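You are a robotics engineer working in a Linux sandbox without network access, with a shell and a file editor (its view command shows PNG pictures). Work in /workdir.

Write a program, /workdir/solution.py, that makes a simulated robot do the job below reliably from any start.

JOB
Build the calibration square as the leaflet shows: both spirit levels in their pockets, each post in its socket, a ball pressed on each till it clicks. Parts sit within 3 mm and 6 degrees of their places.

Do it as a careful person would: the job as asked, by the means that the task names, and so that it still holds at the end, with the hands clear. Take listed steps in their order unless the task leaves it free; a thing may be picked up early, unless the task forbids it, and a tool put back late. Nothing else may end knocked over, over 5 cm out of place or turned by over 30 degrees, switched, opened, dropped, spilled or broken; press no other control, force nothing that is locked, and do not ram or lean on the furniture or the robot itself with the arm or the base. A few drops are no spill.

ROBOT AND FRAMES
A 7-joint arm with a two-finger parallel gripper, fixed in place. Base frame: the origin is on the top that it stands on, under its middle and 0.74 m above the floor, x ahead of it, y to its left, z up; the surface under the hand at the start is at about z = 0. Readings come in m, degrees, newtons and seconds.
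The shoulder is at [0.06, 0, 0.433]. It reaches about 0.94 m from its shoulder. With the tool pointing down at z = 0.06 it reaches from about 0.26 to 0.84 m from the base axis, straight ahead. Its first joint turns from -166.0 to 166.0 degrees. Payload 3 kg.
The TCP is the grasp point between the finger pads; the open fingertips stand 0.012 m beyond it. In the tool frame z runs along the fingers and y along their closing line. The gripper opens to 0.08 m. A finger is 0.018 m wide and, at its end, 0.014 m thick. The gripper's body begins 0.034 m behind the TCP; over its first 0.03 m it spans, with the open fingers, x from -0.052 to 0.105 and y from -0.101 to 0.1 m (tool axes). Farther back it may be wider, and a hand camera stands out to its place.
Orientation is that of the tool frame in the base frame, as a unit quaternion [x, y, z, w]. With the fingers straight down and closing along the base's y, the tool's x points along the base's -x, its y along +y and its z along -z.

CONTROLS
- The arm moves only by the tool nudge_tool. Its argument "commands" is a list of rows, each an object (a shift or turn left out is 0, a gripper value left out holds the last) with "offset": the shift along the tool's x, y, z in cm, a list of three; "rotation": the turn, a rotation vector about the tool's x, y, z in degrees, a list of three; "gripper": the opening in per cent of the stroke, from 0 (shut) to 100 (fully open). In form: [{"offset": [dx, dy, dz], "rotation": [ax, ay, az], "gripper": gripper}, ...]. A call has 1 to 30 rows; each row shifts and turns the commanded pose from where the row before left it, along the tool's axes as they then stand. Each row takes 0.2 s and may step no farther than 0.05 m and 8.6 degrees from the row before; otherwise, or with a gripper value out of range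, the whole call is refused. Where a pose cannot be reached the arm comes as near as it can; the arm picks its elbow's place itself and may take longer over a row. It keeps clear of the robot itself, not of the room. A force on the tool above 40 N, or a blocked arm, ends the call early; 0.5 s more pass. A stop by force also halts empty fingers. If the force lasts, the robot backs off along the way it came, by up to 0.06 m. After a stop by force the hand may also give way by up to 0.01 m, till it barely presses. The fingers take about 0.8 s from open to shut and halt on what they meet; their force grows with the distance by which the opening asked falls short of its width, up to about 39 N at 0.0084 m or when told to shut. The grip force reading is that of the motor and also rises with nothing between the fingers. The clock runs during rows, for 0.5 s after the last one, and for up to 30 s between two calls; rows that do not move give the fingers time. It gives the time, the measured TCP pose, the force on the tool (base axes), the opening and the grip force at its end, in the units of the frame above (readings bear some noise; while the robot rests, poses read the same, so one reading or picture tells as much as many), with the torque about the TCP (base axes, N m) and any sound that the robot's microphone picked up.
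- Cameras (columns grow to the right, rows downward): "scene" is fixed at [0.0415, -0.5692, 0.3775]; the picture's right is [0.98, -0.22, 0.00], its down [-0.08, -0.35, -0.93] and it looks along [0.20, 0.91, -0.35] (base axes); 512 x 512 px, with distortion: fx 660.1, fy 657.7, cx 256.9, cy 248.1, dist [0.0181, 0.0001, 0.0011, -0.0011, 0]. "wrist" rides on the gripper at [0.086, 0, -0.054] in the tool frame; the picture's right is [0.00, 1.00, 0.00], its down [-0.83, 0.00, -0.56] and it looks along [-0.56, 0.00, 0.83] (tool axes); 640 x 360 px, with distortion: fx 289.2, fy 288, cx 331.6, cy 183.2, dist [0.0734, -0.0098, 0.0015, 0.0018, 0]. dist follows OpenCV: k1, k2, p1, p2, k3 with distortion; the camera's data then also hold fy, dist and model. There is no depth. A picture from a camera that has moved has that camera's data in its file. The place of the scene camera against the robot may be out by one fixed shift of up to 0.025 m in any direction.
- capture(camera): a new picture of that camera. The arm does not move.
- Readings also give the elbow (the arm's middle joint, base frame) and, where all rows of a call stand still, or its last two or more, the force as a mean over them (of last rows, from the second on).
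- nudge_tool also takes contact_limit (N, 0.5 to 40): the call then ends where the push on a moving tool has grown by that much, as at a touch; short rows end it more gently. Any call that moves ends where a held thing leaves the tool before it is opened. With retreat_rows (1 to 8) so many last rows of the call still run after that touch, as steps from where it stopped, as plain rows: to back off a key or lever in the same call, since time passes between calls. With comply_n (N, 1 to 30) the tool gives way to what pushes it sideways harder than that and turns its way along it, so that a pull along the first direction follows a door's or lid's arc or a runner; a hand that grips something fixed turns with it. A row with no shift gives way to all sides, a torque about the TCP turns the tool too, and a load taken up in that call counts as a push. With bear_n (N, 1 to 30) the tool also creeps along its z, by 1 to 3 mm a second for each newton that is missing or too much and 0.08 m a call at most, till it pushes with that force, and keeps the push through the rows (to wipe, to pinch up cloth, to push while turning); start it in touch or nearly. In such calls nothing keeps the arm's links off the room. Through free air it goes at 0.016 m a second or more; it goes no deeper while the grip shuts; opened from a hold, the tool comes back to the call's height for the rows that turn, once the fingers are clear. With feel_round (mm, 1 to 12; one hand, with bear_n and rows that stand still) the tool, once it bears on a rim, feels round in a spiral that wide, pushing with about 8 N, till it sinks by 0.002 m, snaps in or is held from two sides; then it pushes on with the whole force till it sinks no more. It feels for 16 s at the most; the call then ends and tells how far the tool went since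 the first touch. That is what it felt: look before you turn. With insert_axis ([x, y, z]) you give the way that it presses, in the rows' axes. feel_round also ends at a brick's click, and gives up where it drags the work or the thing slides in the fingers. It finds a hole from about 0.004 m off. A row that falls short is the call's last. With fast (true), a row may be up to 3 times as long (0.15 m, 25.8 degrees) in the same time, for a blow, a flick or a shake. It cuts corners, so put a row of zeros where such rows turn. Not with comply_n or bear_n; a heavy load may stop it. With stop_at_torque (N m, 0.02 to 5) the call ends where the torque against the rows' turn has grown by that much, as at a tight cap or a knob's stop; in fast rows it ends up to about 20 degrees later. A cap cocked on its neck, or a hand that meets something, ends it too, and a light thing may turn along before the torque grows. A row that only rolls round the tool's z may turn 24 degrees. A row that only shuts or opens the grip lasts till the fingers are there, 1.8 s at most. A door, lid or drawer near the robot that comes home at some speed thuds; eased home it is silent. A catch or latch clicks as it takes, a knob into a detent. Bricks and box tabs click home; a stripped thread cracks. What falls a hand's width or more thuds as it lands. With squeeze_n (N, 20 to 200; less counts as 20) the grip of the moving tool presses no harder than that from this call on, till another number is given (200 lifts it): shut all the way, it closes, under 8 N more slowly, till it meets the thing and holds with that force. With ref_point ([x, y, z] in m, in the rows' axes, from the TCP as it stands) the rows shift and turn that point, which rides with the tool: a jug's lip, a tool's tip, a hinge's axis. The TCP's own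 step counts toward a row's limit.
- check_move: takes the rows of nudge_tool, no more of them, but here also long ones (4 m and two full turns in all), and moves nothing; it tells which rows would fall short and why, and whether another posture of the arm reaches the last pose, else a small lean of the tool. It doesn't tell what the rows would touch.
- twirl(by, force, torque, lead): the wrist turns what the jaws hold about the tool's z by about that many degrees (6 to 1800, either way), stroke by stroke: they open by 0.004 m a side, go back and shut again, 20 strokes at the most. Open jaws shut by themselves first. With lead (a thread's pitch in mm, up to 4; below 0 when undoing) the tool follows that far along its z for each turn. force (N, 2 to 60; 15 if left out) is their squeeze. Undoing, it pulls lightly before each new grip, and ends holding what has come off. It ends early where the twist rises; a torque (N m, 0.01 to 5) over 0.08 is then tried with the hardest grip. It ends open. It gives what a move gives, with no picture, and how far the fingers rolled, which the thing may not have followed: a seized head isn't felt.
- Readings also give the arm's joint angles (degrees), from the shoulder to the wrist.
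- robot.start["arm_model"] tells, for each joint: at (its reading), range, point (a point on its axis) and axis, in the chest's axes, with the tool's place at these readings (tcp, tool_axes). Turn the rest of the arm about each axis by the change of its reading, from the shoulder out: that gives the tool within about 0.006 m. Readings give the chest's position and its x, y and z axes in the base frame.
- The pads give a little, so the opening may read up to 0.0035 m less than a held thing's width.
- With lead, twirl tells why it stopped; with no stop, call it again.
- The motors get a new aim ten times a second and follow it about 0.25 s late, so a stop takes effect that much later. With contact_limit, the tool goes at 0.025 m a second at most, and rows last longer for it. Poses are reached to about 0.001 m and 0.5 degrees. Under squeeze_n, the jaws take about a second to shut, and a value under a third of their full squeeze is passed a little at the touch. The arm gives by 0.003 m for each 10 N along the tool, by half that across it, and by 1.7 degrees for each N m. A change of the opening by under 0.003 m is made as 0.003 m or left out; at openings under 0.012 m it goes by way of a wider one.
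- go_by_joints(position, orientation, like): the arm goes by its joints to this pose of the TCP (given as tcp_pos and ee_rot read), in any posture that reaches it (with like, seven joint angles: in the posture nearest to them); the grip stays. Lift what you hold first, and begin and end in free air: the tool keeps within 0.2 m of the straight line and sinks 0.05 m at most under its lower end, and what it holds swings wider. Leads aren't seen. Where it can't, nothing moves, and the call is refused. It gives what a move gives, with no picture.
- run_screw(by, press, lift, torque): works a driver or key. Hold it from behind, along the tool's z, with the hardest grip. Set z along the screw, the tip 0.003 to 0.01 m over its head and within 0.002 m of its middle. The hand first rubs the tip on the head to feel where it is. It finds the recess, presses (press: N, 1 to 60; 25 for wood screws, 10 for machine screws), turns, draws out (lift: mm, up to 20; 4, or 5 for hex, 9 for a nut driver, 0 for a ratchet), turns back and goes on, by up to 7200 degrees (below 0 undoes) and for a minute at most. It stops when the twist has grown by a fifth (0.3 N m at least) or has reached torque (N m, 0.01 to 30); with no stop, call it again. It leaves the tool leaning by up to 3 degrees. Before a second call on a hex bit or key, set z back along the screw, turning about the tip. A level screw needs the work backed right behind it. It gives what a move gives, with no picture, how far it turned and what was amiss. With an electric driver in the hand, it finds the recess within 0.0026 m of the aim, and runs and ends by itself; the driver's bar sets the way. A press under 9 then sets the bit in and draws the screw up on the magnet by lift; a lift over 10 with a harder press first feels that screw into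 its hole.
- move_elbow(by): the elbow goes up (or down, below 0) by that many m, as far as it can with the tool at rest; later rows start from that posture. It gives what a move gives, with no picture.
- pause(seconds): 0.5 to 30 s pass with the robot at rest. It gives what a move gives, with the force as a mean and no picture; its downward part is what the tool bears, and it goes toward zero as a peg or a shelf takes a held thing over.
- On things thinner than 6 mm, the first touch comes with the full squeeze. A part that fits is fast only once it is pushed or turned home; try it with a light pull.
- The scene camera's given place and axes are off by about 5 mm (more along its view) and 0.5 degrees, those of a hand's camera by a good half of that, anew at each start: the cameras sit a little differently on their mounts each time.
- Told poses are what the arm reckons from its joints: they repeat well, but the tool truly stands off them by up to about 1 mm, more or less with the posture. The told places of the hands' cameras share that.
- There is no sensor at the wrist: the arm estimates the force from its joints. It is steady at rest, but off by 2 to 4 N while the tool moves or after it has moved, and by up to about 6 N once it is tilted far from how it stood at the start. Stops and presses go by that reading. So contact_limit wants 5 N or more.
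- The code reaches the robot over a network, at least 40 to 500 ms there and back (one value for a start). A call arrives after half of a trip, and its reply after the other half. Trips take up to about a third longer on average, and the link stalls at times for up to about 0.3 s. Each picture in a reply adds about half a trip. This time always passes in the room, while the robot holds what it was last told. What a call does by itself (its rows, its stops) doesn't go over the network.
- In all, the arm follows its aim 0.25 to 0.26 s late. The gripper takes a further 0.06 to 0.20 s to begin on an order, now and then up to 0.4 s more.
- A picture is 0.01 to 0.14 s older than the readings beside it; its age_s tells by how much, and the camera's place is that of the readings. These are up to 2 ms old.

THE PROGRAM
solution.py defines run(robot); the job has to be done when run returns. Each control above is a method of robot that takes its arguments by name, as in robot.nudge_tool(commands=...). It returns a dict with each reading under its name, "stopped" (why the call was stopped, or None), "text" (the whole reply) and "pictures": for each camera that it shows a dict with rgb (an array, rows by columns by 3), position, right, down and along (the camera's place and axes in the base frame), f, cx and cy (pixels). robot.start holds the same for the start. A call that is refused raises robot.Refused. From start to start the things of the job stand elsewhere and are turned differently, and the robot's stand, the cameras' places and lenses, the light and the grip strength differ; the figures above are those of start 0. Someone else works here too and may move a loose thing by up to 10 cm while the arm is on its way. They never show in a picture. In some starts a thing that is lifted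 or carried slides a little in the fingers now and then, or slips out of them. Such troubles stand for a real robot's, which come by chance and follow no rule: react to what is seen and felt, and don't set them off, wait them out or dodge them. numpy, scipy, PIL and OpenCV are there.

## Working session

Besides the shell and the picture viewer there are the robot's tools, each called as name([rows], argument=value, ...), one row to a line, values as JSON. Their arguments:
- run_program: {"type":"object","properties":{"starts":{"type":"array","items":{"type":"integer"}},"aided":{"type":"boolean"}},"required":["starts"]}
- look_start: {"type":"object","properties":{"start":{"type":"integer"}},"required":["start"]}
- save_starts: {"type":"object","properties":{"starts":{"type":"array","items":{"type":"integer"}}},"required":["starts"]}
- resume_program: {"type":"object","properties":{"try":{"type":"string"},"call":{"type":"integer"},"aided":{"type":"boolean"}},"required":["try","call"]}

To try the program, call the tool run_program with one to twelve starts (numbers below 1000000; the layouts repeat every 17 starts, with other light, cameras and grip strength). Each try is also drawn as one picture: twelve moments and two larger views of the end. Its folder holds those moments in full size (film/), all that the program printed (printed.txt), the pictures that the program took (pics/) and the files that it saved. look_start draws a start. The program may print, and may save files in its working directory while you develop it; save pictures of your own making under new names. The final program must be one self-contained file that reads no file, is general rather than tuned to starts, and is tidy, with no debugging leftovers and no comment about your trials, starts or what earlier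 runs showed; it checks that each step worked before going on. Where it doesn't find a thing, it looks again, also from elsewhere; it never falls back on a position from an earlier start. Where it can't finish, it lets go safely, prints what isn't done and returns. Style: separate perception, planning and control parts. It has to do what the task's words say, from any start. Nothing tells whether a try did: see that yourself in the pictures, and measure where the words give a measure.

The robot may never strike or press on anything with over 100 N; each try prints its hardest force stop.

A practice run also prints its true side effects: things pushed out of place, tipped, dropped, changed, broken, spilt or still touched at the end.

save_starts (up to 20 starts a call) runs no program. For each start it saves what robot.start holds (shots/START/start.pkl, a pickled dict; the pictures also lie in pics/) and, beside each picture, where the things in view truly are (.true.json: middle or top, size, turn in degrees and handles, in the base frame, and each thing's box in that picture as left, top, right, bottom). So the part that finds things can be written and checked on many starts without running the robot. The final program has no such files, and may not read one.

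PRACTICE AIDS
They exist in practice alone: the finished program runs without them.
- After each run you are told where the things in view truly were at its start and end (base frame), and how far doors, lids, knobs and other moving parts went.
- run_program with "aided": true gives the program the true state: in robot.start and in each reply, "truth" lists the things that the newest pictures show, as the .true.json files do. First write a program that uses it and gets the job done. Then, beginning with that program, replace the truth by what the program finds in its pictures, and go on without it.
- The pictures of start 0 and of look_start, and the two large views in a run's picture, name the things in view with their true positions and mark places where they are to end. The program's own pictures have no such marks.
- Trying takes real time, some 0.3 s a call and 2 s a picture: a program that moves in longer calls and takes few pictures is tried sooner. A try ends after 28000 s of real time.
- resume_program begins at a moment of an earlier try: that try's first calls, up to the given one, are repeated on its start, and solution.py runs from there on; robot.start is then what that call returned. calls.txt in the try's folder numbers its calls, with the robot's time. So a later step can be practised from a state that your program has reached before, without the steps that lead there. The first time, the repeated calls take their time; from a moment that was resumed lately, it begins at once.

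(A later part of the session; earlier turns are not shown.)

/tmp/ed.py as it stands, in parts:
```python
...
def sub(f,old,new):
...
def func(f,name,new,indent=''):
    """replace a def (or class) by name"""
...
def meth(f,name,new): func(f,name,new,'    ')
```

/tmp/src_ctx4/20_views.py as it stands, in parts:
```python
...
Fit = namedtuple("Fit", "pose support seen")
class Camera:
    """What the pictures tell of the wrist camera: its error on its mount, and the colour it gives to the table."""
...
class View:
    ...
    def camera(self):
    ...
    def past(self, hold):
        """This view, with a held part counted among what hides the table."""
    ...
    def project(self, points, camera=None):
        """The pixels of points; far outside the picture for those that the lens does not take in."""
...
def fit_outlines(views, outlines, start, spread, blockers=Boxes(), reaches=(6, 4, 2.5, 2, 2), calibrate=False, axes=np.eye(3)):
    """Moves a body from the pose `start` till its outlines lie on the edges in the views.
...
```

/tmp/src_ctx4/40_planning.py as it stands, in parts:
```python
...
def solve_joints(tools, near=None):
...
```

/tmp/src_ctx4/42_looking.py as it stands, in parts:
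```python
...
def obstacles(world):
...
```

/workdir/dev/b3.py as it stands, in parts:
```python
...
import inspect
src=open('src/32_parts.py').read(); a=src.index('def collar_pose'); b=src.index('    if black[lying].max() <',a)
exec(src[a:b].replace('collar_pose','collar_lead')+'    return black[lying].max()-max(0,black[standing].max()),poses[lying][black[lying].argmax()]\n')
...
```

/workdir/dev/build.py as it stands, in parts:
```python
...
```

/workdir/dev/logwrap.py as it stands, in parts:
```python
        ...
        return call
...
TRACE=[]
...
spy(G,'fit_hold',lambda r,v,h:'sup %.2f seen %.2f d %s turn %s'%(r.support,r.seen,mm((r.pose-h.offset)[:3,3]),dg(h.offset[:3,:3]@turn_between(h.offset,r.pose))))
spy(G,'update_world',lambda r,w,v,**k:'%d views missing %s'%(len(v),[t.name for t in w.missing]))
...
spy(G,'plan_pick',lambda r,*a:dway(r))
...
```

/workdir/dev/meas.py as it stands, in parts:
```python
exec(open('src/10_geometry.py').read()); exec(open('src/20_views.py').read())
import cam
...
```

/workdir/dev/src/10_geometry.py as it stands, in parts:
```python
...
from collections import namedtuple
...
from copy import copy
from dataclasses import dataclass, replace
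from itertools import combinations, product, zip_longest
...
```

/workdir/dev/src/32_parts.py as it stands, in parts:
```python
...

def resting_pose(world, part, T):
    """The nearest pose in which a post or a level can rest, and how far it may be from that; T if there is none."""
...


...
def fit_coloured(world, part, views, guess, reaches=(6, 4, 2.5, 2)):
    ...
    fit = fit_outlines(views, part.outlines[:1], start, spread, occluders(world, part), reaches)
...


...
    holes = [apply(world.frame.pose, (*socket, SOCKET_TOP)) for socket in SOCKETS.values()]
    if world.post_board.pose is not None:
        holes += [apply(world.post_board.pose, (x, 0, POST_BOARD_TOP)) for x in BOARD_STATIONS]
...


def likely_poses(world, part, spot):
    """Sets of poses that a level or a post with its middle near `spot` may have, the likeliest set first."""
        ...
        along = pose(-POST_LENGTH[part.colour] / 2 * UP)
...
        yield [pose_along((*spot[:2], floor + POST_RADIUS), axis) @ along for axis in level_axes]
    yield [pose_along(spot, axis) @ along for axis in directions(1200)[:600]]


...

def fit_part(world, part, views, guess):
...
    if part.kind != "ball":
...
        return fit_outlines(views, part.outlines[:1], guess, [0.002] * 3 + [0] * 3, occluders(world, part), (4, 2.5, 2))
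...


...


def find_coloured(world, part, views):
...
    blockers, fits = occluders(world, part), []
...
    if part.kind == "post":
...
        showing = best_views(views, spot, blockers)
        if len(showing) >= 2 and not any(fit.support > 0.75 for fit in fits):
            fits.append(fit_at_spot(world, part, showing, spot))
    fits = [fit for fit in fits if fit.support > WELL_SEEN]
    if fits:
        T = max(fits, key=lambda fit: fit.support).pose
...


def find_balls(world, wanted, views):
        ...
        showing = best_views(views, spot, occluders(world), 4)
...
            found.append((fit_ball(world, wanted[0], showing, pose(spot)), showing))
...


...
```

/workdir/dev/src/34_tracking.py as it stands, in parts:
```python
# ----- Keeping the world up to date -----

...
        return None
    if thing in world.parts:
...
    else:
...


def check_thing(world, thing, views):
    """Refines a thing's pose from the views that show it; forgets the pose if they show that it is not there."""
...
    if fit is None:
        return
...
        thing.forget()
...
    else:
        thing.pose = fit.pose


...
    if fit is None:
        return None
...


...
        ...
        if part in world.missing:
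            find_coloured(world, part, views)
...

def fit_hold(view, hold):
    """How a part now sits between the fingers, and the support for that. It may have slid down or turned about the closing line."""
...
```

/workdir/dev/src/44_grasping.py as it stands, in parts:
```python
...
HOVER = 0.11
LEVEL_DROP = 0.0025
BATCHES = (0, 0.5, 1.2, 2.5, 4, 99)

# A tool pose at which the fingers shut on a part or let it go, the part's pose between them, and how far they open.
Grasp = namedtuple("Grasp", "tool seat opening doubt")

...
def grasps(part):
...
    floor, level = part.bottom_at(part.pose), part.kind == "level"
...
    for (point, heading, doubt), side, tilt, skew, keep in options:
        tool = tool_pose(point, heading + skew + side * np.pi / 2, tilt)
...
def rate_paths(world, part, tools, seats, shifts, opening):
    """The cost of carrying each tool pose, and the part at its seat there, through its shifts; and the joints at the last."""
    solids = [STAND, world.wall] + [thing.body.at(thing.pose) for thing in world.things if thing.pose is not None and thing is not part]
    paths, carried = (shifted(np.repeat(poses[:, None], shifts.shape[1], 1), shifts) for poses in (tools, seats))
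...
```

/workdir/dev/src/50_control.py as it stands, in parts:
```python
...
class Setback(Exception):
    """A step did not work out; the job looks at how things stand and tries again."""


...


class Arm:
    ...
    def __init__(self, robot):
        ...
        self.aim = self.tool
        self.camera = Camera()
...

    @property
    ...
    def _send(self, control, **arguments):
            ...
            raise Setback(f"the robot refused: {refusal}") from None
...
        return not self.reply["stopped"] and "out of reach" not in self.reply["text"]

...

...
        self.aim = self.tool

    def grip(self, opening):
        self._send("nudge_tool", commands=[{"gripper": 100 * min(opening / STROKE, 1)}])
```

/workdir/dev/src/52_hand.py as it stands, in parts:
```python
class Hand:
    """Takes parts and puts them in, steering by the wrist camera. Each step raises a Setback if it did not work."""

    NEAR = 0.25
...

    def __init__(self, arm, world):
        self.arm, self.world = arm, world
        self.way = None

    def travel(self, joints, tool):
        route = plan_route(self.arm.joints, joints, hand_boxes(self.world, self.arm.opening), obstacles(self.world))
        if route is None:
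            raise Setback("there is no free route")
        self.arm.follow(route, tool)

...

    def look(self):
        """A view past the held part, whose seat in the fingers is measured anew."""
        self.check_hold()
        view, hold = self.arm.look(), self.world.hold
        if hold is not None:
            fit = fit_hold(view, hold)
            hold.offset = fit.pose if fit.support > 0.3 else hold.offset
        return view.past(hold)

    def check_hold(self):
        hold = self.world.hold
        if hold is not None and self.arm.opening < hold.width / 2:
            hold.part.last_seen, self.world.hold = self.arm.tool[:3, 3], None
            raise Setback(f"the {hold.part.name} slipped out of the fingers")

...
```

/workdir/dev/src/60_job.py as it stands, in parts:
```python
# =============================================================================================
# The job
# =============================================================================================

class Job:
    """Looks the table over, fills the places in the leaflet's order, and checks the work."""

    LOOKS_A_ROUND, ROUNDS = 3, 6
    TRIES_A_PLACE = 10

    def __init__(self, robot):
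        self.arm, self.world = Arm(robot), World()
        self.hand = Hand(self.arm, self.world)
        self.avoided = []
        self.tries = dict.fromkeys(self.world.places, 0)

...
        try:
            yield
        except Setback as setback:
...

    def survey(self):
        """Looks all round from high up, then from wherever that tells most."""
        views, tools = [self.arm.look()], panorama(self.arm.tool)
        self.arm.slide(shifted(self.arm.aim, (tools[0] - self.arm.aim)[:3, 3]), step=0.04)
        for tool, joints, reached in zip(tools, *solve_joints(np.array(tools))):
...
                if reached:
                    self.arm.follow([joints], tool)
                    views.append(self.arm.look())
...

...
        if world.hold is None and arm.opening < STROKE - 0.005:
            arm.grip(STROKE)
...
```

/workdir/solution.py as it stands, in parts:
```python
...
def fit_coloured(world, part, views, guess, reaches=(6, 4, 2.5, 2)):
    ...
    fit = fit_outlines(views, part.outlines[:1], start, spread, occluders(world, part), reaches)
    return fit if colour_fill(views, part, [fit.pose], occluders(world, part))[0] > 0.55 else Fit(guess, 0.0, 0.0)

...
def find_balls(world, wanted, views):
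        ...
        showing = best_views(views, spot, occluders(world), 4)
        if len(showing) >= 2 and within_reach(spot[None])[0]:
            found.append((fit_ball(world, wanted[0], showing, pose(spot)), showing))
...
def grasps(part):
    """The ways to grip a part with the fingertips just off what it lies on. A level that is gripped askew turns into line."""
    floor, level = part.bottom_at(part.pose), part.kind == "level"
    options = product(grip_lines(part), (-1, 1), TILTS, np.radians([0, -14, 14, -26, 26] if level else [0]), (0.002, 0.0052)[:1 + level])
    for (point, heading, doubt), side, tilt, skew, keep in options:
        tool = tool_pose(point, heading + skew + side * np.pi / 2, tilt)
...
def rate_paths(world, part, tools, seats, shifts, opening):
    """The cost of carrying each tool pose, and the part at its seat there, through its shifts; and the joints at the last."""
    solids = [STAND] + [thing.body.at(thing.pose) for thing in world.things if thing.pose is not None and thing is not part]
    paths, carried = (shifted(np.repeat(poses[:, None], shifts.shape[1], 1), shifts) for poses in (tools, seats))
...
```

```bash
cd /workdir/dev; python - <<'EOF'
from ed import *
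# --- parts
func('32_parts','fit_part','''
def fit_part(world, part, views, guess):
    """The pose of a level, a post or a ball near `guess`."""
    if part.kind != "ball":
        return fit_coloured(world, part, views, guess)
    if guess[2, 3] > SOCKET_TOP + POST_LENGTH["red"]:
        return fit_outlines(views, part.outlines[:1], guess, [0.002] * 3 + [0] * 3, occluders(world, part), (4, 2.5, 2))
    return fit_ball(world, part, views, guess)


def turned_as_seen(world, part, views, T):
    """T turned so that its z axis shows which side a ball or a level turns up."""
    return {"ball": collar_pose, "level": bubble_pose}[part.kind](world, part, views, T) if part.kind != "post" else T
''')
func('32_parts','find_coloured','''
def find_coloured(world, part, views):
    """Finds a level or a post: in the holes that show its colour, or wherever else that colour shows."""
    blockers, fits = occluders(world, part), []
    spots = coloured_spots(views, part.colour, blockers.grown(-0.008) + world.tall_solids())
    if part.kind == "post":
        holes = post_holes(world)
        fill = colour_fill(views, part, [pose(hole) for hole in holes], blockers)
        spots = [hole + POST_LENGTH[part.colour] / 2 * UP for hole in holes[fill > 0.4]] + spots
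    for spot in spots:
        showing = best_views(views, spot, blockers)
        if len(showing) >= 2 and not any(fit.support > 0.75 for fit in fits):
            fits.append(fit_at_spot(world, part, showing, spot))
    fits = [fit for fit in fits if fit.support > WELL_SEEN]
    if fits:
        T = max(fits, key=lambda fit: fit.support).pose
        part.pose = turned_as_seen(world, part, best_views(views, T[:3, 3], blockers), T)
''')
sub('32_parts','''        holes = [apply(world.frame.pose, (*socket, SOCKET_TOP)) for socket in SOCKETS.values()]
        if world.post_board.pose is not None:
            holes += [apply(world.post_board.pose, (x, 0, POST_BOARD_TOP)) for x in BOARD_STATIONS]
        yield [pose(min(holes, key=lambda hole: np.linalg.norm(hole - spot)))]
''','''        yield [pose(min(post_holes(world), key=lambda hole: np.linalg.norm(hole - spot)))]
''')
sub('32_parts','''def likely_poses(''','''def post_holes(world):
    """The mouths of the frame's sockets and of the post board's holes."""
    holes = [apply(world.frame.pose, (*socket, SOCKET_TOP)) for socket in SOCKETS.values()]
    if world.post_board.pose is not None:
        holes += [apply(world.post_board.pose, (x, 0, POST_BOARD_TOP)) for x in BOARD_STATIONS]
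    return np.array(holes)


def likely_poses(''')
sub('32_parts','''        if len(showing) >= 2 and within_reach(spot[None])[0]:''','''        if len(showing) >= 2 and np.linalg.norm(showing[0].eye - spot) < 0.55 and within_reach(spot[None])[0]:''')
open('src/34_tracking.py','w').write('''# ----- Keeping the world up to date -----

def refit(world, thing, views, guess):
    """A thing's fit to the views near the pose `guess`, or None if they show too little of that place."""
    blockers, middle = occluders(world, thing), apply(guess, thing.body.poses[0, :3, 3])
    showing = views if thing is world.frame else best_views(views, middle, blockers, 4 if thing in world.parts else 12)
    if sum(sharpness(view.eye, middle) for view in showing) < 0.5:
        return None
    if thing in world.parts:
        fit = fit_part(world, thing, showing, guess)
    else:
        fit = fit_outlines(showing, thing.outlines, flat_pose(*guess[:2, 3], 0, yaw_of(guess)), [0.004, 0.004, 0.0003, 0, 0, 0.03], blockers, (5, 3, 2))
    return fit if fit.seen * len(showing) > 0.35 else None


def check_thing(world, thing, views):
    """Refines a thing's pose from the views that show it; forgets the pose if they show that it is not there."""
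    fit = refit(world, thing, views, thing.pose)
    if fit is None:
        return
    if fit.support < {"ball": BALL_LIKE, "level": 0.6, "post": 0.6}.get(thing.kind, 0.4):
        thing.forget()
    elif thing in world.parts:
        thing.pose = turned_as_seen(world, thing, best_views(views, thing.middle, occluders(world, thing), 4), fit.pose)
    else:
        thing.pose = fit.pose


def sits_at(world, part, place, view):
    """Whether one view shows the part within 3 mm and 6 degrees of the place; None if it cannot tell."""
    fit = refit(world, part, [view], place.holder.pose @ place.offset)
    if fit is None:
        return None
    askew = np.linalg.norm(turn_between(place.pose, fit.pose)) if part.kind == "level" else lean_of(fit.pose)
    reach = 0.005 if part.kind == "ball" else 0.003
    return fit.support > 0.45 and gap_between(fit.pose, place.pose) < reach and askew < np.radians(6)


def check_place(world, place, views):
    """Frees a place that the views show without its part, and notes a missing part that they show in it."""
    part = place.occupant or next((part for part in place.parts if part in world.missing and part.last_seen is not None), None)
    if part is None or not place.ready or any(other.pose is not None and other is not part and gap_between(other.pose, place.pose) < 0.01 for other in place.parts):
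        return
    showing = best_views(views, place.pose[:3, 3], occluders(world, part), 4)
    verdicts = [sits_at(world, part, place, view) for view in showing]
    if part.place is place and verdicts.count(False) >= 2 and not any(verdicts):
        part.forget()
    elif part.place is None and verdicts.count(True) > max(1, verdicts.count(False)):
        part.pose = turned_as_seen(world, part, showing, place.pose)
        part.place = place if part.kind != "ball" and lean_of(part.pose) < 0.1 else None


def update_world(world, views, calibrate=False):
    """Checks the known things against fresh views and looks in them for the others."""
    if world.frame.pose is not None and not calibrate:
        check_thing(world, world.frame, views)
    if world.frame.pose is None or calibrate:
        find_frame(world, views, calibrate)
    if world.frame.pose is None:
        return
    if world.leaflet.pose is None:
        find_leaflet(world, views)
    world.settle()
    for thing in [world.post_board, world.ball_board] + world.parts:
        if thing.pose is not None and thing.place is None:
            check_thing(world, thing, views)
    for place in world.places:
        check_place(world, place, views)
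    if world.post_board.pose is None or world.ball_board.pose is None:
        find_boards(world, views)
    for part in sorted(world.levels + list(world.posts.values()), key=lambda part: -POST_LENGTH.get(part.colour, 0)):
        if part in world.missing:
            find_coloured(world, part, views)
    world.settle()
    lost_balls = [ball for ball in world.balls if ball in world.missing]
    if lost_balls:
        find_balls(world, lost_balls, views)


def is_gone(world, thing, view):
    """Whether this view plainly does not show a thing where it was."""
    fit = refit(world, thing, [view], thing.pose)
    return fit is not None and fit.support < (0.35 if thing.kind == "ball" else 0.25)


def track(world, thing, views):
    """A finer fit of the thing that the hand is nearing, to the views from its way. It keeps its spin about its own axis."""
    start, blockers = thing.pose, occluders(world, thing)
    if thing.kind == "ball":
        rough = fit_part(world, thing, views[:2], start)
        fine = fit_outlines(views[1:], thing.outlines[:1], rough.pose, [0.001] * 3 + [0] * 3, blockers, (4, 2.5, 2)) if views[1:] else rough
        return rough._replace(pose=fine.pose)
    flat = thing not in world.parts or (thing.kind == "level" and np.abs(start[2, 1:3]).max() > 0.999)
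    turns = [0, 0, 0.05] if flat else [0.015, 0.015, 0] if lean_of(start) < np.radians(8) else [0.03, 0.03, 0.05]
    return fit_outlines(views, thing.outlines[:1] if thing in world.parts else thing.outlines, start,
                        [0.003, 0.003, 0.001] + turns, blockers, (7, 4, 2.5, 2))


def lies_as_thought(world, part, views):
    """Whether these near views agree on which side a part turns up. If not, the part's pose is put right."""
    seen = turned_as_seen(world, part, views, part.pose)
    agree = seen[:3, 2] @ part.pose[:3, 2] > np.cos(np.radians(15))
    part.pose = part.pose if agree else seen
    return agree


'''+open('/tmp/src_ctx4/34_tracking.py').read().split('def fit_hold')[1].join(['def fit_hold','']))
sub('32_parts','''    return fit if colour_fill(views, part, [fit.pose], occluders(world, part))[0] > 0.55 else Fit(guess, 0.0, 0.0)''',
'''    return fit if colour_fill(views, part, [fit.pose], occluders(world, part))[0] > 0.55 else Fit(guess, 0.0, fit.seen)''')
# --- grasping
sub('44_grasping','''    """The ways to grip a part with the fingertips just off what it lies on. A level that is gripped askew turns into line."""
    floor, level = part.bottom_at(part.pose), part.kind == "level"
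    options = product(grip_lines(part), (-1, 1), TILTS, np.radians([0, -14, 14, -26, 26] if level else [0]), (0.002, 0.0052)[:1 + level])
''','''    """The ways to grip a part with the fingertips just off what it lies on. A level on the table may be gripped askew; it turns into line."""
    floor, level = part.bottom_at(part.pose), part.kind == "level"
    skews = np.radians([0, -14, 14, -26, 26] if level and floor < BALL_BOARD_TOP / 2 else [0])
    options = product(grip_lines(part), (-1, 1), TILTS, skews, (0.002, 0.0052)[:1 + level])
''')
sub('44_grasping','''    solids = [STAND] + [''','''    solids = [STAND, world.wall] + [''')
sub('44_grasping','''BATCHES = (0, 0.5, 1.2, 2.5, 4, 99)


''','')
sub('44_grasping','''LEVEL_DROP = 0.0025
''','''LEVEL_DROP = 0.0025
BATCHES = (0, 0.5, 1.2, 2.5, 4, 99)
''')
# --- control
sub('50_control','''tries again."""

''','''tries again."""


class Mismatch(Setback):
    """Things have been seen to lie otherwise than planned; the job only has to plan anew."""

''')
sub('50_control','''        self.camera = Camera()
''','''        self.camera = Camera()
        self.clicks = 0
''')
meth('50_control','heard','')
sub('50_control','''        return not self.reply["stopped"] and''','''        self.clicks += sum(line.startswith("heard") and ("snap" in line or "click" in line) for line in self.reply["text"].splitlines())
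        return not self.reply["stopped"] and''')
sub('50_control','''    def grip(self''','''    def feel_round(self):
        """Bears down lightly and feels round in a spiral till the held part sinks into its hole."""
        self.slide(shifted(self.aim, -0.001 * UP))
        self._send("nudge_tool", commands=[{}] * 5, bear_n=4, feel_round=3, insert_axis=(-UP @ self.aim[:3, :3]).tolist())
        self.aim = self.tool

    def grip(self''')
open('src/52_hand.py','w').write('''class Hand:
    """Takes parts and puts them in, steering by the wrist camera. Each step raises a Setback if it did not work."""

    NEAR = 0.25
    TOUCH, BUMP, HARDEST_PRESS = 6.0, 10.0, 34.0
    HOPS = 0.0015 * np.array([(1, 0), (-1, 0), (0, 1), (0, -1), (1, 1), (1, -1), (-1, 1), (-1, -1), (2, 0), (-2, 0)])
    SAFE_HEIGHT = 0.2

    def __init__(self, arm, world):
        self.arm, self.world = arm, world
        self.way = None

    def travel(self, joints, tool):
        route = plan_route(self.arm.joints, joints, hand_boxes(self.world, self.arm.opening), obstacles(self.world))
        if route is None:
            raise Setback("there is no free route")
        self.arm.follow(route, tool)

    def rise(self):
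        """Goes up to where the hand is over all parts, wherever they may be."""
        if self.arm.tool[2, 3] < self.SAFE_HEIGHT - 0.01:
            joints = raised_posture(self.arm.joints, self.SAFE_HEIGHT)
            self.travel(joints, link_frames(joints)[-1])

    def look(self):
        """A view past the held part, whose seat in the fingers is measured anew."""
        self.check_hold()
        view, hold = self.arm.look(), self.world.hold
        if hold is not None:
            fit = fit_hold(view, hold)
            hold.offset = fit.pose if fit.support > 0.3 else hold.offset
        return view.past(hold)

    def check_hold(self):
        hold = self.world.hold
        if hold is not None and self.arm.opening < hold.width / 2:
            hold.part.last_seen, self.world.hold = self.arm.tool[:3, 3], None
            raise Setback(f"the {hold.part.name} slipped out of the fingers")

    def _expect(self, things, view):
        """Sees that these things are still where they were."""
        gone = [thing for thing in things if is_gone(self.world, thing, view)]
        for thing in gone:
            if thing.place is None:
                thing.forget()
        if gone:
            raise Setback(f"the {gone[0].name} is no longer where it was")

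    def _arrive(self, way):
        """Goes to the hover of a way, and sees there that the loose things round it have not been moved."""
        self.travel(way.joints, way.stop(1))
        self.way, view = way, self.look()
        loose = [thing for thing in self.world.things if thing.pose is not None and thing.place is None and thing is not self.world.leaflet]
        self._expect([thing for thing in loose if np.linalg.norm(thing.middle - way.tool[:3, 3]) < 0.2], view)
        if not self.arm.can_slide(way.stop(0), way.tool):
            raise Setback("the arm cannot go down here")
        return view

    def _lower(self, *goals):
        if not self.arm.slide(*goals, touch=self.BUMP):
            raise Setback("the hand met something on its way down")

    def _follow(self, thing, views):
        """Tracks a thing; gives the motion that carries its old pose into the new one."""
        before, fit = thing.pose, track(self.world, thing, views)
        if fit.support < 0.25:
            if thing.place is None:
                thing.forget()
            raise Setback(f"the {thing.name} is not where it seemed to be")
        thing.pose = fit.pose
        if thing is self.world.frame:
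            self.world.settle()
        return fit.pose @ inverse(before)

    def _steer(self, tool):
        """Moves the end of the present way, as long as its plan still holds."""
        if gap_between(tool, self.way.tool) > 0.007 or np.linalg.norm(turn_between(tool, self.way.tool)) > np.radians(8):
            raise Mismatch("things lie otherwise than planned")
        self.way = replace(self.way, tool=tool)

    def take(self, way):
        arm, part = self.arm, way.hold.part
        arm.grip(way.opening)
        views = [self._arrive(way)]
        self._steer(self._follow(part, views) @ self.way.tool)
        self._lower(self.way.stop(self.NEAR))
        views.append(self.look())
        self._expect([part], views[-1])
        self._steer(self._follow(part, views) @ self.way.tool)
        if not lies_as_thought(self.world, part, views):
            raise Mismatch(f"the {part.name} is turned otherwise than it seemed")
        self._lower(self.way.stop(0), self.way.tool)
        views.append(self.look())
        self._steer(self._follow(part, views) @ self.way.tool)
        miss = (inverse(arm.aim) @ self.way.tool)[:3, 3]
        if abs(miss[1]) > 0.0006:
            self._lower(arm.aim @ pose(miss[1] * EY))
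        offset = inverse(arm.aim) @ self.way.tool @ way.hold.offset
        arm.grip(0)
        if not -0.004 < arm.opening - way.hold.width < 0.003:
            part.forget()
            raise Setback(f"the fingers did not shut on the {part.name}")
        part.pose, self.world.hold = None, Hold(part, offset)
        self.back_off()
        self.look()

    def put(self, way):
        place, hold, part = way.place, self.world.hold, way.hold.part
        seat = inverse(place.pose) @ way.tool @ way.hold.offset
        views = [self._arrive(way)]
        for share in (self.NEAR, 0, None):
            if place.holder is not None:
                self._expect([place.holder], views[-1])
                self._follow(place.holder, views)
            self._steer(place.pose @ seat @ inverse(hold.offset))
            if share is not None:
                self._lower(self.way.stop(share))
                views.append(self.look())
        self._insert(part, place)
        self.arm.grip(way.opening)
        part.pose, self.world.hold = place.pose @ seat, None
        if part in place.parts:
            part.pose, part.place = place.pose, place
        self.back_off()
        if part.place is place and sits_at(self.world, part, place, self.look()) is False:
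            raise Setback(f"the {part.name} does not seem to sit right")

    def _insert(self, part, place):
        """Lowers the held part till it stands, feeling for the hole if it stands too high; a ball is then pressed onto its pin."""
        arm, seat, clicks = self.arm, self.way.tool, self.arm.clicks
        bottom = shifted(seat, -0.002 * UP if place.depth > 0.005 else 0)

        def sunk():
            self.check_hold()
            return arm.tool[2, 3] - seat[2, 3] < max(0.002, 0.6 * place.depth)

        arm.slide(bottom, step=0.002, touch=self.TOUCH)
        if part.kind == "ball" and place.depth:
            first_touch, ahead = arm.aim, flat_pose(0, 0, 0, yaw_of(seat))[:3, :2]
            for hop in self.HOPS:
                if sunk():
                    break
                over = shifted(first_touch, ahead @ hop + 0.003 * UP)
                arm.slide(shifted(arm.aim, 0.003 * UP), over, step=0.002)
                arm.slide(shifted(over, (bottom - over)[2, 3] * UP), step=0.002, touch=self.TOUCH)
        elif place.depth and not sunk():
            arm.feel_round()
        if not sunk():
            raise Setback(f"the {part.name} did not go in")
        if part.kind == "ball" and place.depth:
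            self._press(clicks)

    def _press(self, clicks_before):
        """Presses straight down, a little harder each time, till it clicks. The arm gives twice as much along the tool as across."""
        arm = self.arm
        axes = arm.aim[:3, :3]
        push = -0.002 * axes @ ((0.5, 0.5, 1) * (UP @ axes))
        for _ in range(10):
            if arm.clicks > clicks_before or arm.force[2] > self.HARDEST_PRESS or not arm.slide(shifted(arm.aim, push)):
                break
        if arm.clicks == clicks_before:
            raise Setback("the ball did not click")

    def back_off(self):
        """Goes back along the present way to its hover, with the fingers open unless they hold a part."""
        way, self.way, arm = self.way, None, self.arm
        if way is not None:
            if self.world.hold is None and arm.opening < way.opening - 0.003:
                arm.grip(way.opening)
            rise = way.stop(0)[2, 3] - arm.aim[2, 3]
            arm.slide(*([shifted(arm.aim, rise * UP)] if rise > 0 else []), way.stop(1), step=0.008)
        self.check_hold()


''')
open('src/60_job.py','w').write('''# =============================================================================================
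# The job
# =============================================================================================

class Job:
    """Looks the table over, fills the places in the leaflet's order, and checks the work."""

    LOOKS_A_ROUND, ROUNDS = 3, 6
    TRIES_A_PLACE = 10

    def __init__(self, robot):
        self.arm, self.world = Arm(robot), World()
        self.hand = Hand(self.arm, self.world)
        self.avoided = []
        self.tries = dict.fromkeys(self.world.places, 0)

    @contextmanager
    def noting_setbacks(self, doing):
        try:
            yield
        except Setback as setback:
            print(f"{doing}: {setback}.")

    def survey(self):
        """Looks all round from high up, then from wherever that tells most."""
        views, tools = [self.arm.look()], panorama(self.arm.tool)
        self.arm.slide(shifted(self.arm.aim, (tools[0] - self.arm.aim)[:3, 3]), step=0.04)
        for tool, joints, reached in zip(tools, *solve_joints(np.array(tools))):
            with self.noting_setbacks("Looking round"):
                if reached:
                    self.arm.follow([joints], tool)
                    views.append(self.arm.look())
        update_world(self.world, views, calibrate=True)
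        self.search([], self.world.things, views)

    def search(self, hints, wanted, survey_views=None):
        """Looks from one new place after another, near the hints first, till the wanted things and those just lost are found."""
        world, arm, surveying = self.world, self.arm, survey_views is not None
        if world.hold is None and arm.opening < STROKE - 0.005:
            arm.grip(STROKE)
        views = survey_views or [arm.look().past(world.hold)]
        for done in range(self.ROUNDS):
            lost = [thing for thing in world.missing if thing in wanted or thing.last_seen is not None]
            if done > surveying and not lost:
                break
            where = hints + [thing.last_seen for thing in lost if thing.last_seen is not None]
            for lookout in plan_looks(world, views, where if done < self.ROUNDS // 2 else [], arm.joints, self.LOOKS_A_ROUND):
                with self.noting_setbacks("Looking round"):
                    self.hand.travel(lookout.joints, lookout.tool)
                    views.append(self.hand.look())
            update_world(world, views, calibrate=surveying)
        for thing in world.things:
            thing.last_seen = None

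    def open_places(self):
        """The places that are still to fill and whose holders stand ready, in their order."""
        return [place for place in self.world.places if place.occupant is None and place.ready and self.tries[place] < self.TRIES_A_PLACE]

    def work_at(self, place):
        """Brings a part to the place, or a step nearer to it."""
        world = self.world
        if world.hold is None:
            way = plan_pick(world, place, self.avoided)
            if way is None:
                self.tries[place] += self.TRIES_A_PLACE // 3
                raise Setback("no part for it is in reach")
            self.attempt(self.hand.take, way)
        way = way_to_put(world, world.hold, place, self.avoided) if world.hold.part in place.parts else None
        if way is not None:
            self.attempt(self.hand.put, way)
        else:
            self.set_down()
            self.search([self.arm.tool[:3, 3]], [])

    def set_down(self):
        way = way_to_stopover(self.world, self.world.hold, free_spots(self.world), self.avoided)
        if way is None:
            raise Setback("there is nowhere to put the part")
        self.attempt(self.hand.put, way)

    def attempt(self, step, way):
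        """Takes a step along a way; a way that fails is shunned from then on."""
        try:
            step(way)
        except Setback as setback:
            if not isinstance(setback, Mismatch):
                self.avoided.append(way.tool)
            raise

    def build(self):
        while self.open_places():
            place = self.open_places()[0]
            self.tries[place] += 1
            try:
                self.work_at(place)
            except Setback as setback:
                print(f"At {place.name}: {setback}.")
                self.recover(place, setback)

    def recover(self, place, setback):
        """Backs off and, unless all is plain, looks how things stand."""
        spot = self.arm.tool[:3, 3]
        with self.noting_setbacks("Backing off"):
            self.hand.back_off()
            if isinstance(setback, Mismatch):
                return
            self.hand.rise()
        self.search([spot], place.parts + [place.holder])

    def let_go(self):
        """Sets down whatever is still in the hand, and takes the hand away."""
        for _ in range(3):
            with self.noting_setbacks("Letting go"):
                self.hand.back_off()
                if self.world.hold is not None:
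                    self.set_down()
                self.hand.rise()
                return

    def run(self):
        self.survey()
        while self.open_places():
            self.build()
            self.search([place.occupant.middle for place in self.world.places if place.occupant and place.ready], [])
        self.let_go()
        for place in self.world.places:
            if place.occupant is None or not place.ready:
                print(f"Not done: {place.name}.")


def run(robot):
    Job(robot).run()
''')
sub('10_geometry','from copy import copy\n','from contextlib import contextmanager\nfrom copy import copy\n')
EOF
grep -n "filled\|is_seated\|gone_from_view\|heard" src/*.py logwrap.py
python - <<'EOF'
s=open('/workdir/dev/logwrap.py').read()
s=s.replace("spy(G,'update_world',lambda r,w,v:","spy(G,'update_world',lambda r,w,v,**k:")
s=s.replace("spy(G,'gone_from_view',lambda r,w,v:r and str([t.name for t in r]))","spy(G,'is_gone',lambda r,w,t,v:r and t.name)\nspy(G,'sits_at',lambda r,w,p,pl,v:r is not True and r is not np.True_ and '%s %s'%(pl.name,r))\nspy(Arm,'feel_round',lambda r,s:str(s.reply['stopped'])[:90])")
s=s.replace('MAXCALLS=900','MAXCALLS=620')
open('/workdir/dev/logwrap.py','w').write(s)
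EOF
sed -i 's/update_world(W,V\[:n\])/update_world(W,V[:n],True)/' t1.py; OMP_NUM_THREADS=1 timeout 550 python t1.py '009*'
```

```text
src/32_parts.py:70:    """The pose of a level or a post near `guess`; no support unless the outline is filled with its colour."""
src/50_control.py:47:        self.clicks += sum(line.startswith("heard") and ("snap" in line or "click" in line) for line in self.reply["text"].splitlines())
logwrap.py:35:spy(G,'gone_from_view',lambda r,w,v:r and str([t.name for t in r]))
17  8 10s worst 2.4 spirit level MISSING
17 11 7s worst 1.7 
17 14 7s worst 1.5 
17 17 8s worst 1.5 
18  8 10s worst 1.9 
18 11 7s worst 1.5 
18 14 7s worst 1.5 
18 17 8s worst 1.6 
19  8 7s worst 2.1 
19 11 7s worst 2.1 
19 14 8s worst 1.9 
19 17 8s worst 2.3 
20  8 10s worst 2.9 
20 11 7s worst 2.9 
20 14 8s worst 3.4 
20 17 9s worst 3.4 ball off 4 lean 0 yaw 0 at [ 0.325 -0.27   0.01 ]
21  8 9s worst 2.5 spirit level MISSING; ball off 4 lean 0 yaw 0 at [0.286 0.279 0.01 ]; ball off 4 lean 0 yaw 0 at [0.119 0.264 0.01 ]
21 11 7s worst 3.4 ball off 4 lean 0 yaw 0 at [0.274 0.207 0.01 ]
21 14 8s worst 3.4 
21 17 8s worst 3.3 
22  8 12s worst 2.3 spirit level off 18 lean 77 yaw 76 at [ 0.244 -0.226  0.022]; ball off 2 lean 113 yaw 0 at [ 0.364 -0.374  0.01 ]
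22 11 8s worst 1.6 ball off 2 lean 0 yaw 0 at [ 0.363 -0.376  0.01 ]
22 14 7s worst 2.0 ball off 2 lean 108 yaw 0 at [ 0.363 -0.374  0.01 ]
22 17 8s worst 2.0 ball off 2 lean 0 yaw 0 at [ 0.363 -0.376  0.01 ]
23  8 8s worst 3.1 ball MISSING; ball MISSING
23 11 10s worst 3.1 
23 14 8s worst 2.4 
23 17 8s worst 3.5 
24  8 7s worst 3.5 ball off 4 lean 0 yaw 0 at [ 0.536 -0.018  0.01 ]
24 11 7s worst 3.0 
24 14 8s worst 3.0 
24 17 8s worst 3.1 
25  8 10s worst 3.3 ball off 4 lean 0 yaw 0 at [ 0.829 -0.272  0.01 ]
25 11 7s worst 2.8 ball off 4 lean 0 yaw 0 at [ 0.824 -0.16   0.01 ]
25 14 7s worst 2.9 ball off 4 lean 0 yaw 0 at [ 0.83  -0.273  0.01 ]
25 17 8s worst 3.3 
```

```bash
cd /workdir/dev; python build.py logwrap.py
```

```text
2069 lines
```

run_program(starts=[11,12], aided=true)

```text
start 11: the program ran to its end; ended at 926 s after 565 calls; force stops 0; side effects: none; picture: runs/015_start11/film.png
truly, at the start (base frame, m): calibration frame middle [0.394, 0.061, 0.016], turned -165.0 degrees; spirit level middle [0.709, 0.282, 0.008], turned -115.0 degrees; spirit level middle [0.605, 0.083, 0.008], turned 90.0 degrees; red post middle [0.167, 0.262, 0.032], turned -14.0 degrees; yellow post middle [0.07, 0.285, 0.052], turned -14.0 degrees; green post middle [0.216, 0.25, 0.042], turned -14.0 degrees; blue post middle [0.119, 0.273, 0.062], turned -14.0 degrees; marker ball middle [0.798, 0.12, 0.01], turned 48.0 degrees; marker ball middle [0.627, 0.421, 0.022], turned 63.0 degrees; marker ball middle [0.639, 0.166, 0.01], turned 75.0 degrees; marker ball middle [0.688, 0.352, 0.01], turned 172.0 degrees
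truly, at the end (base frame, m): calibration frame middle [0.394, 0.061, 0.016], turned -165.0 degrees; spirit level middle [0.331, 0.115, 0.026], turned -165.0 degrees; spirit level middle [0.5, 0.088, 0.026], turned 104.0 degrees; red post middle [0.484, 0.154, 0.044], turned -27.0 degrees; yellow post middle [0.392, 0.13, 0.064], turned -119.0 degrees; green post middle [0.271, 0.099, 0.054], turned -46.0 degrees; blue post middle [0.517, 0.023, 0.074], turned -94.0 degrees; marker ball middle [0.392, 0.13, 0.112], turned 169.0 degrees; marker ball middle [0.627, 0.421, 0.022], turned 63.0 degrees; marker ball middle [0.484, 0.154, 0.072], turned -121.0 degrees; marker ball middle [0.517, 0.023, 0.132], turned -148.0 degrees
At the red post: the blue post is no longer where it was.
At the yellow post: the yellow post is no longer where it was.
At the blue post: the blue post is no longer where it was.
At the blue post: the blue post is no longer where it was.
At the blue post: the blue post is no longer where it was.
At the blue post: the blue post is no longer where it was.
At the ball on the green post: the green post is no longer where it was.
At the ball on the green post: the green post is no longer where it was.
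At the ball on the green post: the green post is no longer where it was.
At the ball on the green post: the green post is no longer where it was.
At the ball on the green post: the green post is no longer where it was.
At the ball on the green post: the green post is no longer where it was.
At the ball on the green post: the green post is no longer where it was.
At the ball on the green post: the green post is no longer where it was.
At the ball on the green post: the green post is no longer where it was.
At the ball on the green post: the green post is no longer where it was.
At the ball on the yellow post: the yellow post is no longer where it was.
At the level in the short arm: no part for it is in reach.
At the level in the short arm: no part for it is in reach.
At the ball on the yellow post: the spirit level is no longer where it was.
Not done: the level in the short arm.
Not done: the ball on the green post.
real 995 s cpu 146 s calls 566

start 12: the program ran to its end; ended at 820 s after 494 calls; force stops 0; side effects: none; picture: runs/015_start12/film.png
truly, at the start (base frame, m): calibration frame middle [0.388, 0.15, 0.016], turned -20.0 degrees; spirit level middle [0.391, 0.354, 0.008], turned 22.0 degrees; spirit level middle [0.452, 0.309, 0.008], turned -11.0 degrees; red post middle [0.196, 0.382, 0.032], turned 3.0 degrees; yellow post middle [0.096, 0.376, 0.052], turned 3.0 degrees; green post middle [0.246, 0.385, 0.042], turned 3.0 degrees; blue post middle [0.146, 0.379, 0.062], turned 3.0 degrees; marker ball middle [0.728, 0.39, 0.01], turned -168.0 degrees; marker ball middle [0.635, 0.128, 0.01], turned 148.0 degrees; marker ball middle [0.519, 0.335, 0.01], turned 94.0 degrees; marker ball middle [0.661, 0.362, 0.01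], turned 77.0 degrees; post board middle [0.171, 0.381, 0.01], turned 3.0 degrees; leaflet middle [0.339, 0.556, 0.133], turned -6.0 degrees
truly, at the end (base frame, m): calibration frame middle [0.388, 0.15, 0.016], turned -20.0 degrees; spirit level middle [0.285, 0.188, 0.026], turned -110.0 degrees; spirit level middle [0.41, 0.07, 0.026], turned 160.0 degrees; red post middle [0.262, 0.124, 0.044], turned 43.0 degrees; yellow post middle [0.351, 0.092, 0.064], turned -153.0 degrees; green post middle [0.468, 0.049, 0.054], turned 119.0 degrees; blue post middle [0.308, 0.251, 0.074], turned -63.0 degrees; marker ball middle [0.728, 0.39, 0.01], turned -168.0 degrees; marker ball middle [0.468, 0.049, 0.092], turned -68.0 degrees; marker ball middle [0.308, 0.251, 0.132], turned 14.0 degrees; marker ball middle [0.351, 0.092, 0.112], turned 27.0 degrees; ball board middle [0.66, 0.3, 0.009], turned 0.0 degrees
At the red post: the blue post is no longer where it was.
At the red post: the blue post is no longer where it was.
At the ball on the red post: the red post is no longer where it was.
At the ball on the red post: the red post is no longer where it was.
At the ball on the red post: the red post is no longer where it was.
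At the ball on the red post: the red post is no longer where it was.
At the ball on the red post: the red post is no longer where it was.
At the ball on the red post: the red post is no longer where it was.
At the ball on the red post: the red post is no longer where it was.
At the ball on the red post: the red post is no longer where it was.
At the ball on the red post: the red post is no longer where it was.
At the ball on the red post: the red post is no longer where it was.
At the ball on the green post: the green post is no longer where it was.
At the ball on the green post: the green post is no longer where it was.
At the ball on the green post: the green post is no longer where it was.
At the ball on the green post: the green post is no longer where it was.
At the ball on the green post: the green post is no longer where it was.
At the ball on the green post: the green post is no longer where it was.
At the ball on the green post: the green post is no longer where it was.
Not done: the ball on the red post.
real 910 s cpu 146 s calls 495
```

```bash
cd /workdir/dev; cut -c1-150 ../runs/015_start12/trace.txt | sed -n '1,200p' | grep -v "fit_hold" | head -120
```

```text
  10 update_world 5 views missing ['blue post', 'ball', 'ball', 'ball'] (9s)
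  17 update_world 8 views missing ['blue post'] (12s)
  24 update_world 11 views missing ['blue post'] (8s)
  32 update_world 14 views missing ['blue post'] (10s)
  40 update_world 17 views missing ['blue post'] (11s)
  51 update_world 20 views missing [] (8s)
  51 plan_pick spirit level c0.0 at [0.451 0.309 0.018] yaw -10 tilt 0 open 23 rise 0 -> None 
  56 track spirit level n1 sup 1.00 seen 1.00 d [ 0.5 -0.6 -0. ] turn [0.  0.  0.1] 
  58 track spirit level n2 sup 1.00 seen 1.00 d [-0.1  0.1 -0.1] turn [0. 0. 0.] 
  60 track spirit level n3 sup 0.99 seen 1.00 d [-0.1  0.1 -0.3] turn [ 0.   0.  -0.1] 
  63 take done width 14.1 
  66 track frame n1 sup 0.97 seen 0.32 d [-0.4  0.3  0.1] turn [ 0.  0. -0.] 
  68 track frame n2 sup 0.95 seen 0.31 d [0.2 0.3 0.8] turn [ 0.   0.  -0.1] 
  70 track frame n3 sup 0.87 seen 0.30 d [-0.4 -0.   0.1] turn [0. 0. 0.] 
  71 _insert off [ 1.2 -0.4 -0.6] F [-0.6  0.7  1.9] 
  74 put done spirit level c0.9 at [0.408 0.071 0.039] yaw 160 tilt 0 open 22 rise 0 -> the level in the long arm 
  74 plan_pick spirit level c0.1 at [0.389 0.354 0.02 ] yaw 22 tilt 8 open 23 rise 8 -> None 
  78 track spirit level n1 sup 1.00 seen 1.00 d [ 0.3 -0.1 -0. ] turn [0.  0.  0.3] 
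  80 track spirit level n2 sup 1.00 seen 1.00 d [-0.1 -0.  -0.5] turn [ 0.   0.  -0.2] 
  82 track spirit level n3 sup 1.00 seen 1.00 d [0.  0.  0.1] turn [ 0.   0.  -0.1] 
  85 take done width 14.1 
  88 track frame n1 sup 0.83 seen 0.65 d [ 0.5 -1.  -1.3] turn [0.  0.  0.1] 
  90 track frame n2 sup 0.85 seen 0.60 d [0.1 0.1 0.6] turn [0. 0. 0.] 
  92 track frame n3 sup 0.81 seen 0.53 d [-0.1  0.1  0.3] turn [ 0.  0. -0.] 
  93 _insert off [ 0.8 -0.3 -0.4] F [0.5 1.1 0.7] 
  96 put done spirit level c1.2 at [0.283 0.189 0.04 ] yaw -110 tilt 8 open 22 rise 8 -> the level in the short arm 
  96 plan_pick red post c2.3 at [0.195 0.382 0.045] yaw -141 tilt 15 open 20 rise 15 -> None 
  99 is_gone blue post 
  99 take SETBACK the blue post is no longer where it was
 109 sits_at the level in the long arm None 
 109 sits_at the level in the long arm None 
 109 sits_at the level in the short arm None 
 109 sits_at the blue post False 
 109 sits_at the blue post False 
 109 sits_at the blue post False 
 109 sits_at the blue post None 
 109 update_world 4 views missing [] (2s)
 109 plan_pick red post c2.6 at [0.195 0.382 0.045] yaw 148 tilt 15 open 20 rise 15 -> None 
 112 is_gone blue post 
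 112 take SETBACK the blue post is no longer where it was
 122 sits_at the level in the long arm None 
 122 sits_at the level in the long arm None 
 122 sits_at the level in the short arm None 
 122 sits_at the blue post False 
 122 sits_at the blue post False 
 122 sits_at the blue post False 
 122 sits_at the blue post None 
 122 update_world 4 views missing [] (2s)
 122 plan_pick red post c3.0 at [0.195 0.382 0.045] yaw -3 tilt -20 open 20 rise 20 -> None 
 126 track red post n1 sup 0.96 seen 1.00 d [ 0.3 -0.4 -0.2] turn [ 0.1  0.1 -0. ] 
 128 track red post n2 sup 0.91 seen 0.86 d [0.2 0.1 0.5] turn [ 0.2  0.2 -0. ] 
 130 track red post n3 sup 0.90 seen 0.71 d [-0.2  0.1 -0.2] turn [-0. -0.  0.] 
 133 take done width 11.0 
 136 track frame n1 sup 0.80 seen 0.29 d [0.2 0.5 0.4] turn [ 0.   0.  -0.1] 
 138 track frame n2 sup 0.66 seen 0.26 d [ 0.3 -0.5 -0.9] turn [ 0.   0.  -0.2] 
 140 track frame n3 sup 0.59 seen 0.31 d [-0.1  0.1  0.3] turn [0.  0.  0.1] 
 141 _insert off [ 0.5 -0.3  1.1] F [-0.8  0.6  7.3] 
 144 put done red post c0.6 at [0.261 0.125 0.057] yaw 36 tilt -19 open 19 rise 19 -> the red post 
 144 plan_pick yellow post c0.2 at [0.095 0.376 0.076] yaw -8 tilt 8 open 20 rise 8 -> None 
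 149 track yellow post n1 sup 0.96 seen 1.00 d [-0.2  0.1 -0.1] turn [ 0.1 -0.3 -0. ] 
 151 track yellow post n2 sup 0.95 seen 0.83 d [-0.7  0.1 -0.8] turn [ 0.   0.1 -0. ] 
 153 track yellow post n3 sup 0.95 seen 1.00 d [ 0.9 -0.2  1. ] turn [-0.1 -0.6  0. ] 
 157 take done width 11.8 
 161 track frame n1 sup 0.93 seen 0.87 d [-0.5  0.1 -0.2] turn [0.  0.  0.1] 
 163 track frame n2 sup 0.86 seen 0.87 d [0.  0.1 0.2] turn [ 0.  0. -0.] 
 165 track frame n3 sup 0.83 seen 0.79 d [-0.   0.1 -0.1] turn [ 0.  0. -0.] 
 166 _insert off [ 1.3 -0.2  0.3] F [0.1 0.7 1.2] 
 169 put done yellow post c0.1 at [0.351 0.092 0.088] yaw -163 tilt 7 open 19 rise 7 -> the yellow post 
 169 plan_pick blue post c0.0 at [0.145 0.379 0.097] yaw 77 tilt 0 open 20 rise 0 -> None 
 174 track blue post n1 sup 0.97 seen 1.00 d [ 0.   0.2 -0.1] turn [ 0.1 -0.1 -0. ] 
 176 track blue post n2 sup 0.96 seen 1.00 d [-0.3 -0.1 -0.6] turn [ 0.1  0.1 -0. ] 
 178 track blue post n3 sup 0.97 seen 0.98 d [-0.1  0.1  0.1] turn [ 0.1  0.  -0. ] 
 181 take done width 12.0 
 184 track frame n1 sup 0.97 seen 0.52 d [ 0.2 -0.8 -0.5] turn [0.  0.  0.2] 
 186 track frame n2 sup 0.91 seen 0.49 d [0.  0.2 0.6] turn [ 0.   0.  -0.1] 
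 188 track frame n3 sup 0.84 seen 0.45 d [0.1 0.1 0.3] turn [0. 0. 0.] 
 189 _insert off [ 0.2 -0.3  0.3] F [0.1 1.1 1. ] 
 192 put done blue post c0.0 at [0.307 0.251 0.108] yaw 12 tilt 0 open 19 rise 0 -> the blue post 
 192 plan_pick green post c0.0 at [0.245 0.385 0.056] yaw 59 tilt 0 open 20 rise 0 -> None 
 196 track green post n1 sup 0.90 seen 1.00 d [-0.2  0.2 -0. ] turn [ 0.2 -0.   0. ] 
 198 track green post n2 sup 0.95 seen 1.00 d [-0.1 -0.  -0.4] turn [ 0.3 -0.   0. ] 
 200 track green post n3 sup 0.95 seen 0.99 d [0.1 0.1 0.3] turn [ 0.  0. -0.] 
 203 take done width 11.8 
 207 track frame n1 sup 0.93 seen 0.24 d [-1.2 -0.2  0.3] turn [0.  0.  0.1] 
 209 track frame n2 sup 0.93 seen 0.12 d [-0.1 -0.   0.2] turn [0. 0. 0.] 
 211 track frame n3 sup 0.93 seen 0.10 d [-0.   0.   0.2] turn [ 0.  0. -0.] 
 212 _insert off [ 1.6 -0.5 -0.4] F [ 0.  -0.1  1.6] 
 215 put done green post c0.0 at [0.468 0.049 0.068] yaw 174 tilt 0 open 19 rise 0 -> the green post 
 215 plan_pick ball c0.3 at [0.633 0.129 0.016] yaw -165 tilt 20 open 27 rise 20 -> None 
 220 track ball n1 sup 0.60 seen 1.00 d [ 1.  -1.5  0. ] turn [0. 0. 0.] 
 222 track ball n2 sup 0.62 seen 1.00 d [0.2 0.7 0.3] turn [0. 0. 0.] 
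 224 track ball n3 sup 0.61 seen 1.00 d [-0.1  0.   0.2] turn [0. 0. 0.] 
 227 take done width 17.7 
 231 is_gone red post 
 231 put SETBACK the red post is no longer where it was
 239 sits_at the level in the long arm None 
 239 sits_at the level in the long arm None 
 239 sits_at the level in the short arm None 
 239 sits_at the level in the short arm None 
 239 sits_at the red post False 
 239 sits_at the red post None 
 239 sits_at the red post None 
 239 sits_at the yellow post None 
 239 sits_at the yellow post None 
 239 sits_at the yellow post None 
 239 sits_at the blue post False 
 239 sits_at the green post None 
 239 sits_at the green post None 
 239 update_world 4 views missing [] (3s)
 242 is_gone red post 
 242 put SETBACK the red post is no longer where it was
 250 sits_at the level in the long arm False 
 250 sits_at the level in the long arm False 
 250 sits_at the level in the short arm None 
 250 sits_at the level in the short arm None 
 250 sits_at the red post False 
 250 sits_at the red post None 
 250 sits_at the red post None 
 250 sits_at the yellow post False 
 250 sits_at the yellow post None 
```

```bash
cd /workdir/dev; cat > r2.py <<'EOF'
# shows the views behind each is_gone alarm
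from replay import *
import lib
ims=[]
def hook(G,R):
    f=G['is_gone']
    def g(w,t,v):
        r=f(w,t,v)
        if r:
            fit=G['refit'](w,t,[v],t.pose); bl=G['occluders'](w,t)
            raw=G['fit_outlines']([v],t.outlines[:1],*G['resting_pose'](w,t,t.pose),bl,(6,4,2.5,2)) if t.kind in('post','level') else fit
            fill=G['colour_fill']([v],t,[raw.pose],bl)[0] if t.kind in('post','level') else 0
            print(R.i,t.name,'sup %.2f seen %.2f raw %.2f fill %.2f'%(fit.support,fit.seen,raw.support,fill))
            im=lib.draw(v,[(t.outlines[:1],t.pose)],3,bl); u=(v.project(t.middle)*3).astype(int)
            im=cv2.getRectSubPix(im,(250,250),tuple(map(float,u))); cv2.putText(im,'%d %s'%(R.i,t.name),(2,14),0,.5,(255,255,0),1); ims.append(im)
        return r
    G['is_gone']=g
with contextlib.redirect_stdout(io.StringIO()) as o: replay(sys.argv[1],int(sys.argv[2]),hook)
print('\n'.join(l for l in o.getvalue().splitlines() if l[0].isdigit()))
lib.sheet(ims[:15],5,sys.argv[3])
EOF
export OMP_NUM_THREADS=1; python r2.py 015_start11 600 a.png & python r2.py 015_start12 420 b.png > /tmp/o12; wait; cat /tmp/o12
```

```text
77 blue post sup 0.00 seen 1.00 raw 0.92 fill 0.27
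115 yellow post sup 0.00 seen 0.78 raw 0.97 fill 0.49
115 blue post sup 0.00 seen 0.79 raw 0.89 fill 0.38
153 blue post sup 0.00 seen 0.82 raw 0.94 fill 0.31
167 blue post sup 0.00 seen 0.82 raw 0.92 fill 0.33
179 blue post sup 0.00 seen 0.78 raw 0.91 fill 0.32
179 green post sup 0.00 seen 0.77 raw 0.94 fill 0.41
191 blue post sup 0.00 seen 0.80 raw 1.00 fill 0.33
289 green post sup 0.00 seen 1.00 raw 0.72 fill 0.43
300 green post sup 0.00 seen 1.00 raw 0.79 fill 0.43
311 green post sup 0.00 seen 1.00 raw 0.71 fill 0.39
322 green post sup 0.00 seen 1.00 raw 0.71 fill 0.44
333 green post sup 0.00 seen 1.00 raw 0.75 fill 0.30
344 green post sup 0.00 seen 1.00 raw 0.82 fill 0.49
355 green post sup 0.00 seen 1.00 raw 0.68 fill 0.50
366 green post sup 0.00 seen 1.00 raw 0.79 fill 0.46
377 green post sup 0.00 seen 1.00 raw 0.75 fill 0.22
388 green post sup 0.00 seen 1.00 raw 0.75 fill 0.39
399 yellow post sup 0.00 seen 1.00 raw 0.71 fill 0.37
501 spirit level sup 0.00 seen 0.53 raw 1.00 fill 0.33
99 blue post sup 0.00 seen 0.79 raw 0.96 fill 0.35
112 blue post sup 0.00 seen 0.80 raw 0.90 fill 0.31
231 red post sup 0.00 seen 1.00 raw 0.78 fill 0.02
242 red post sup 0.00 seen 1.00 raw 0.70 fill 0.41
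253 red post sup 0.00 seen 1.00 raw 0.77 fill 0.15
264 red post sup 0.00 seen 1.00 raw 0.74 fill 0.23
275 red post sup 0.00 seen 1.00 raw 0.81 fill 0.05
286 red post sup 0.00 seen 1.00 raw 0.77 fill 0.11
297 red post sup 0.00 seen 1.00 raw 0.81 fill 0.01
308 red post sup 0.00 seen 1.00 raw 0.88 fill 0.00
319 red post sup 0.00 seen 1.00 raw 0.77 fill 0.17
330 red post sup 0.00 seen 1.00 raw 0.77 fill 0.00
341 green post sup 0.00 seen 1.00 raw 0.74 fill 0.40
352 green post sup 0.00 seen 1.00 raw 0.81 fill 0.52
363 green post sup 0.00 seen 1.00 raw 0.74 fill 0.33
374 green post sup 0.00 seen 1.00 raw 0.70 fill 0.43
387 green post sup 0.00 seen 1.00 raw 0.70 fill 0.42
399 green post sup 0.00 seen 1.00 raw 0.74 fill 0.47
410 green post sup 0.00 seen 1.00 raw 0.70 fill 0.38
```

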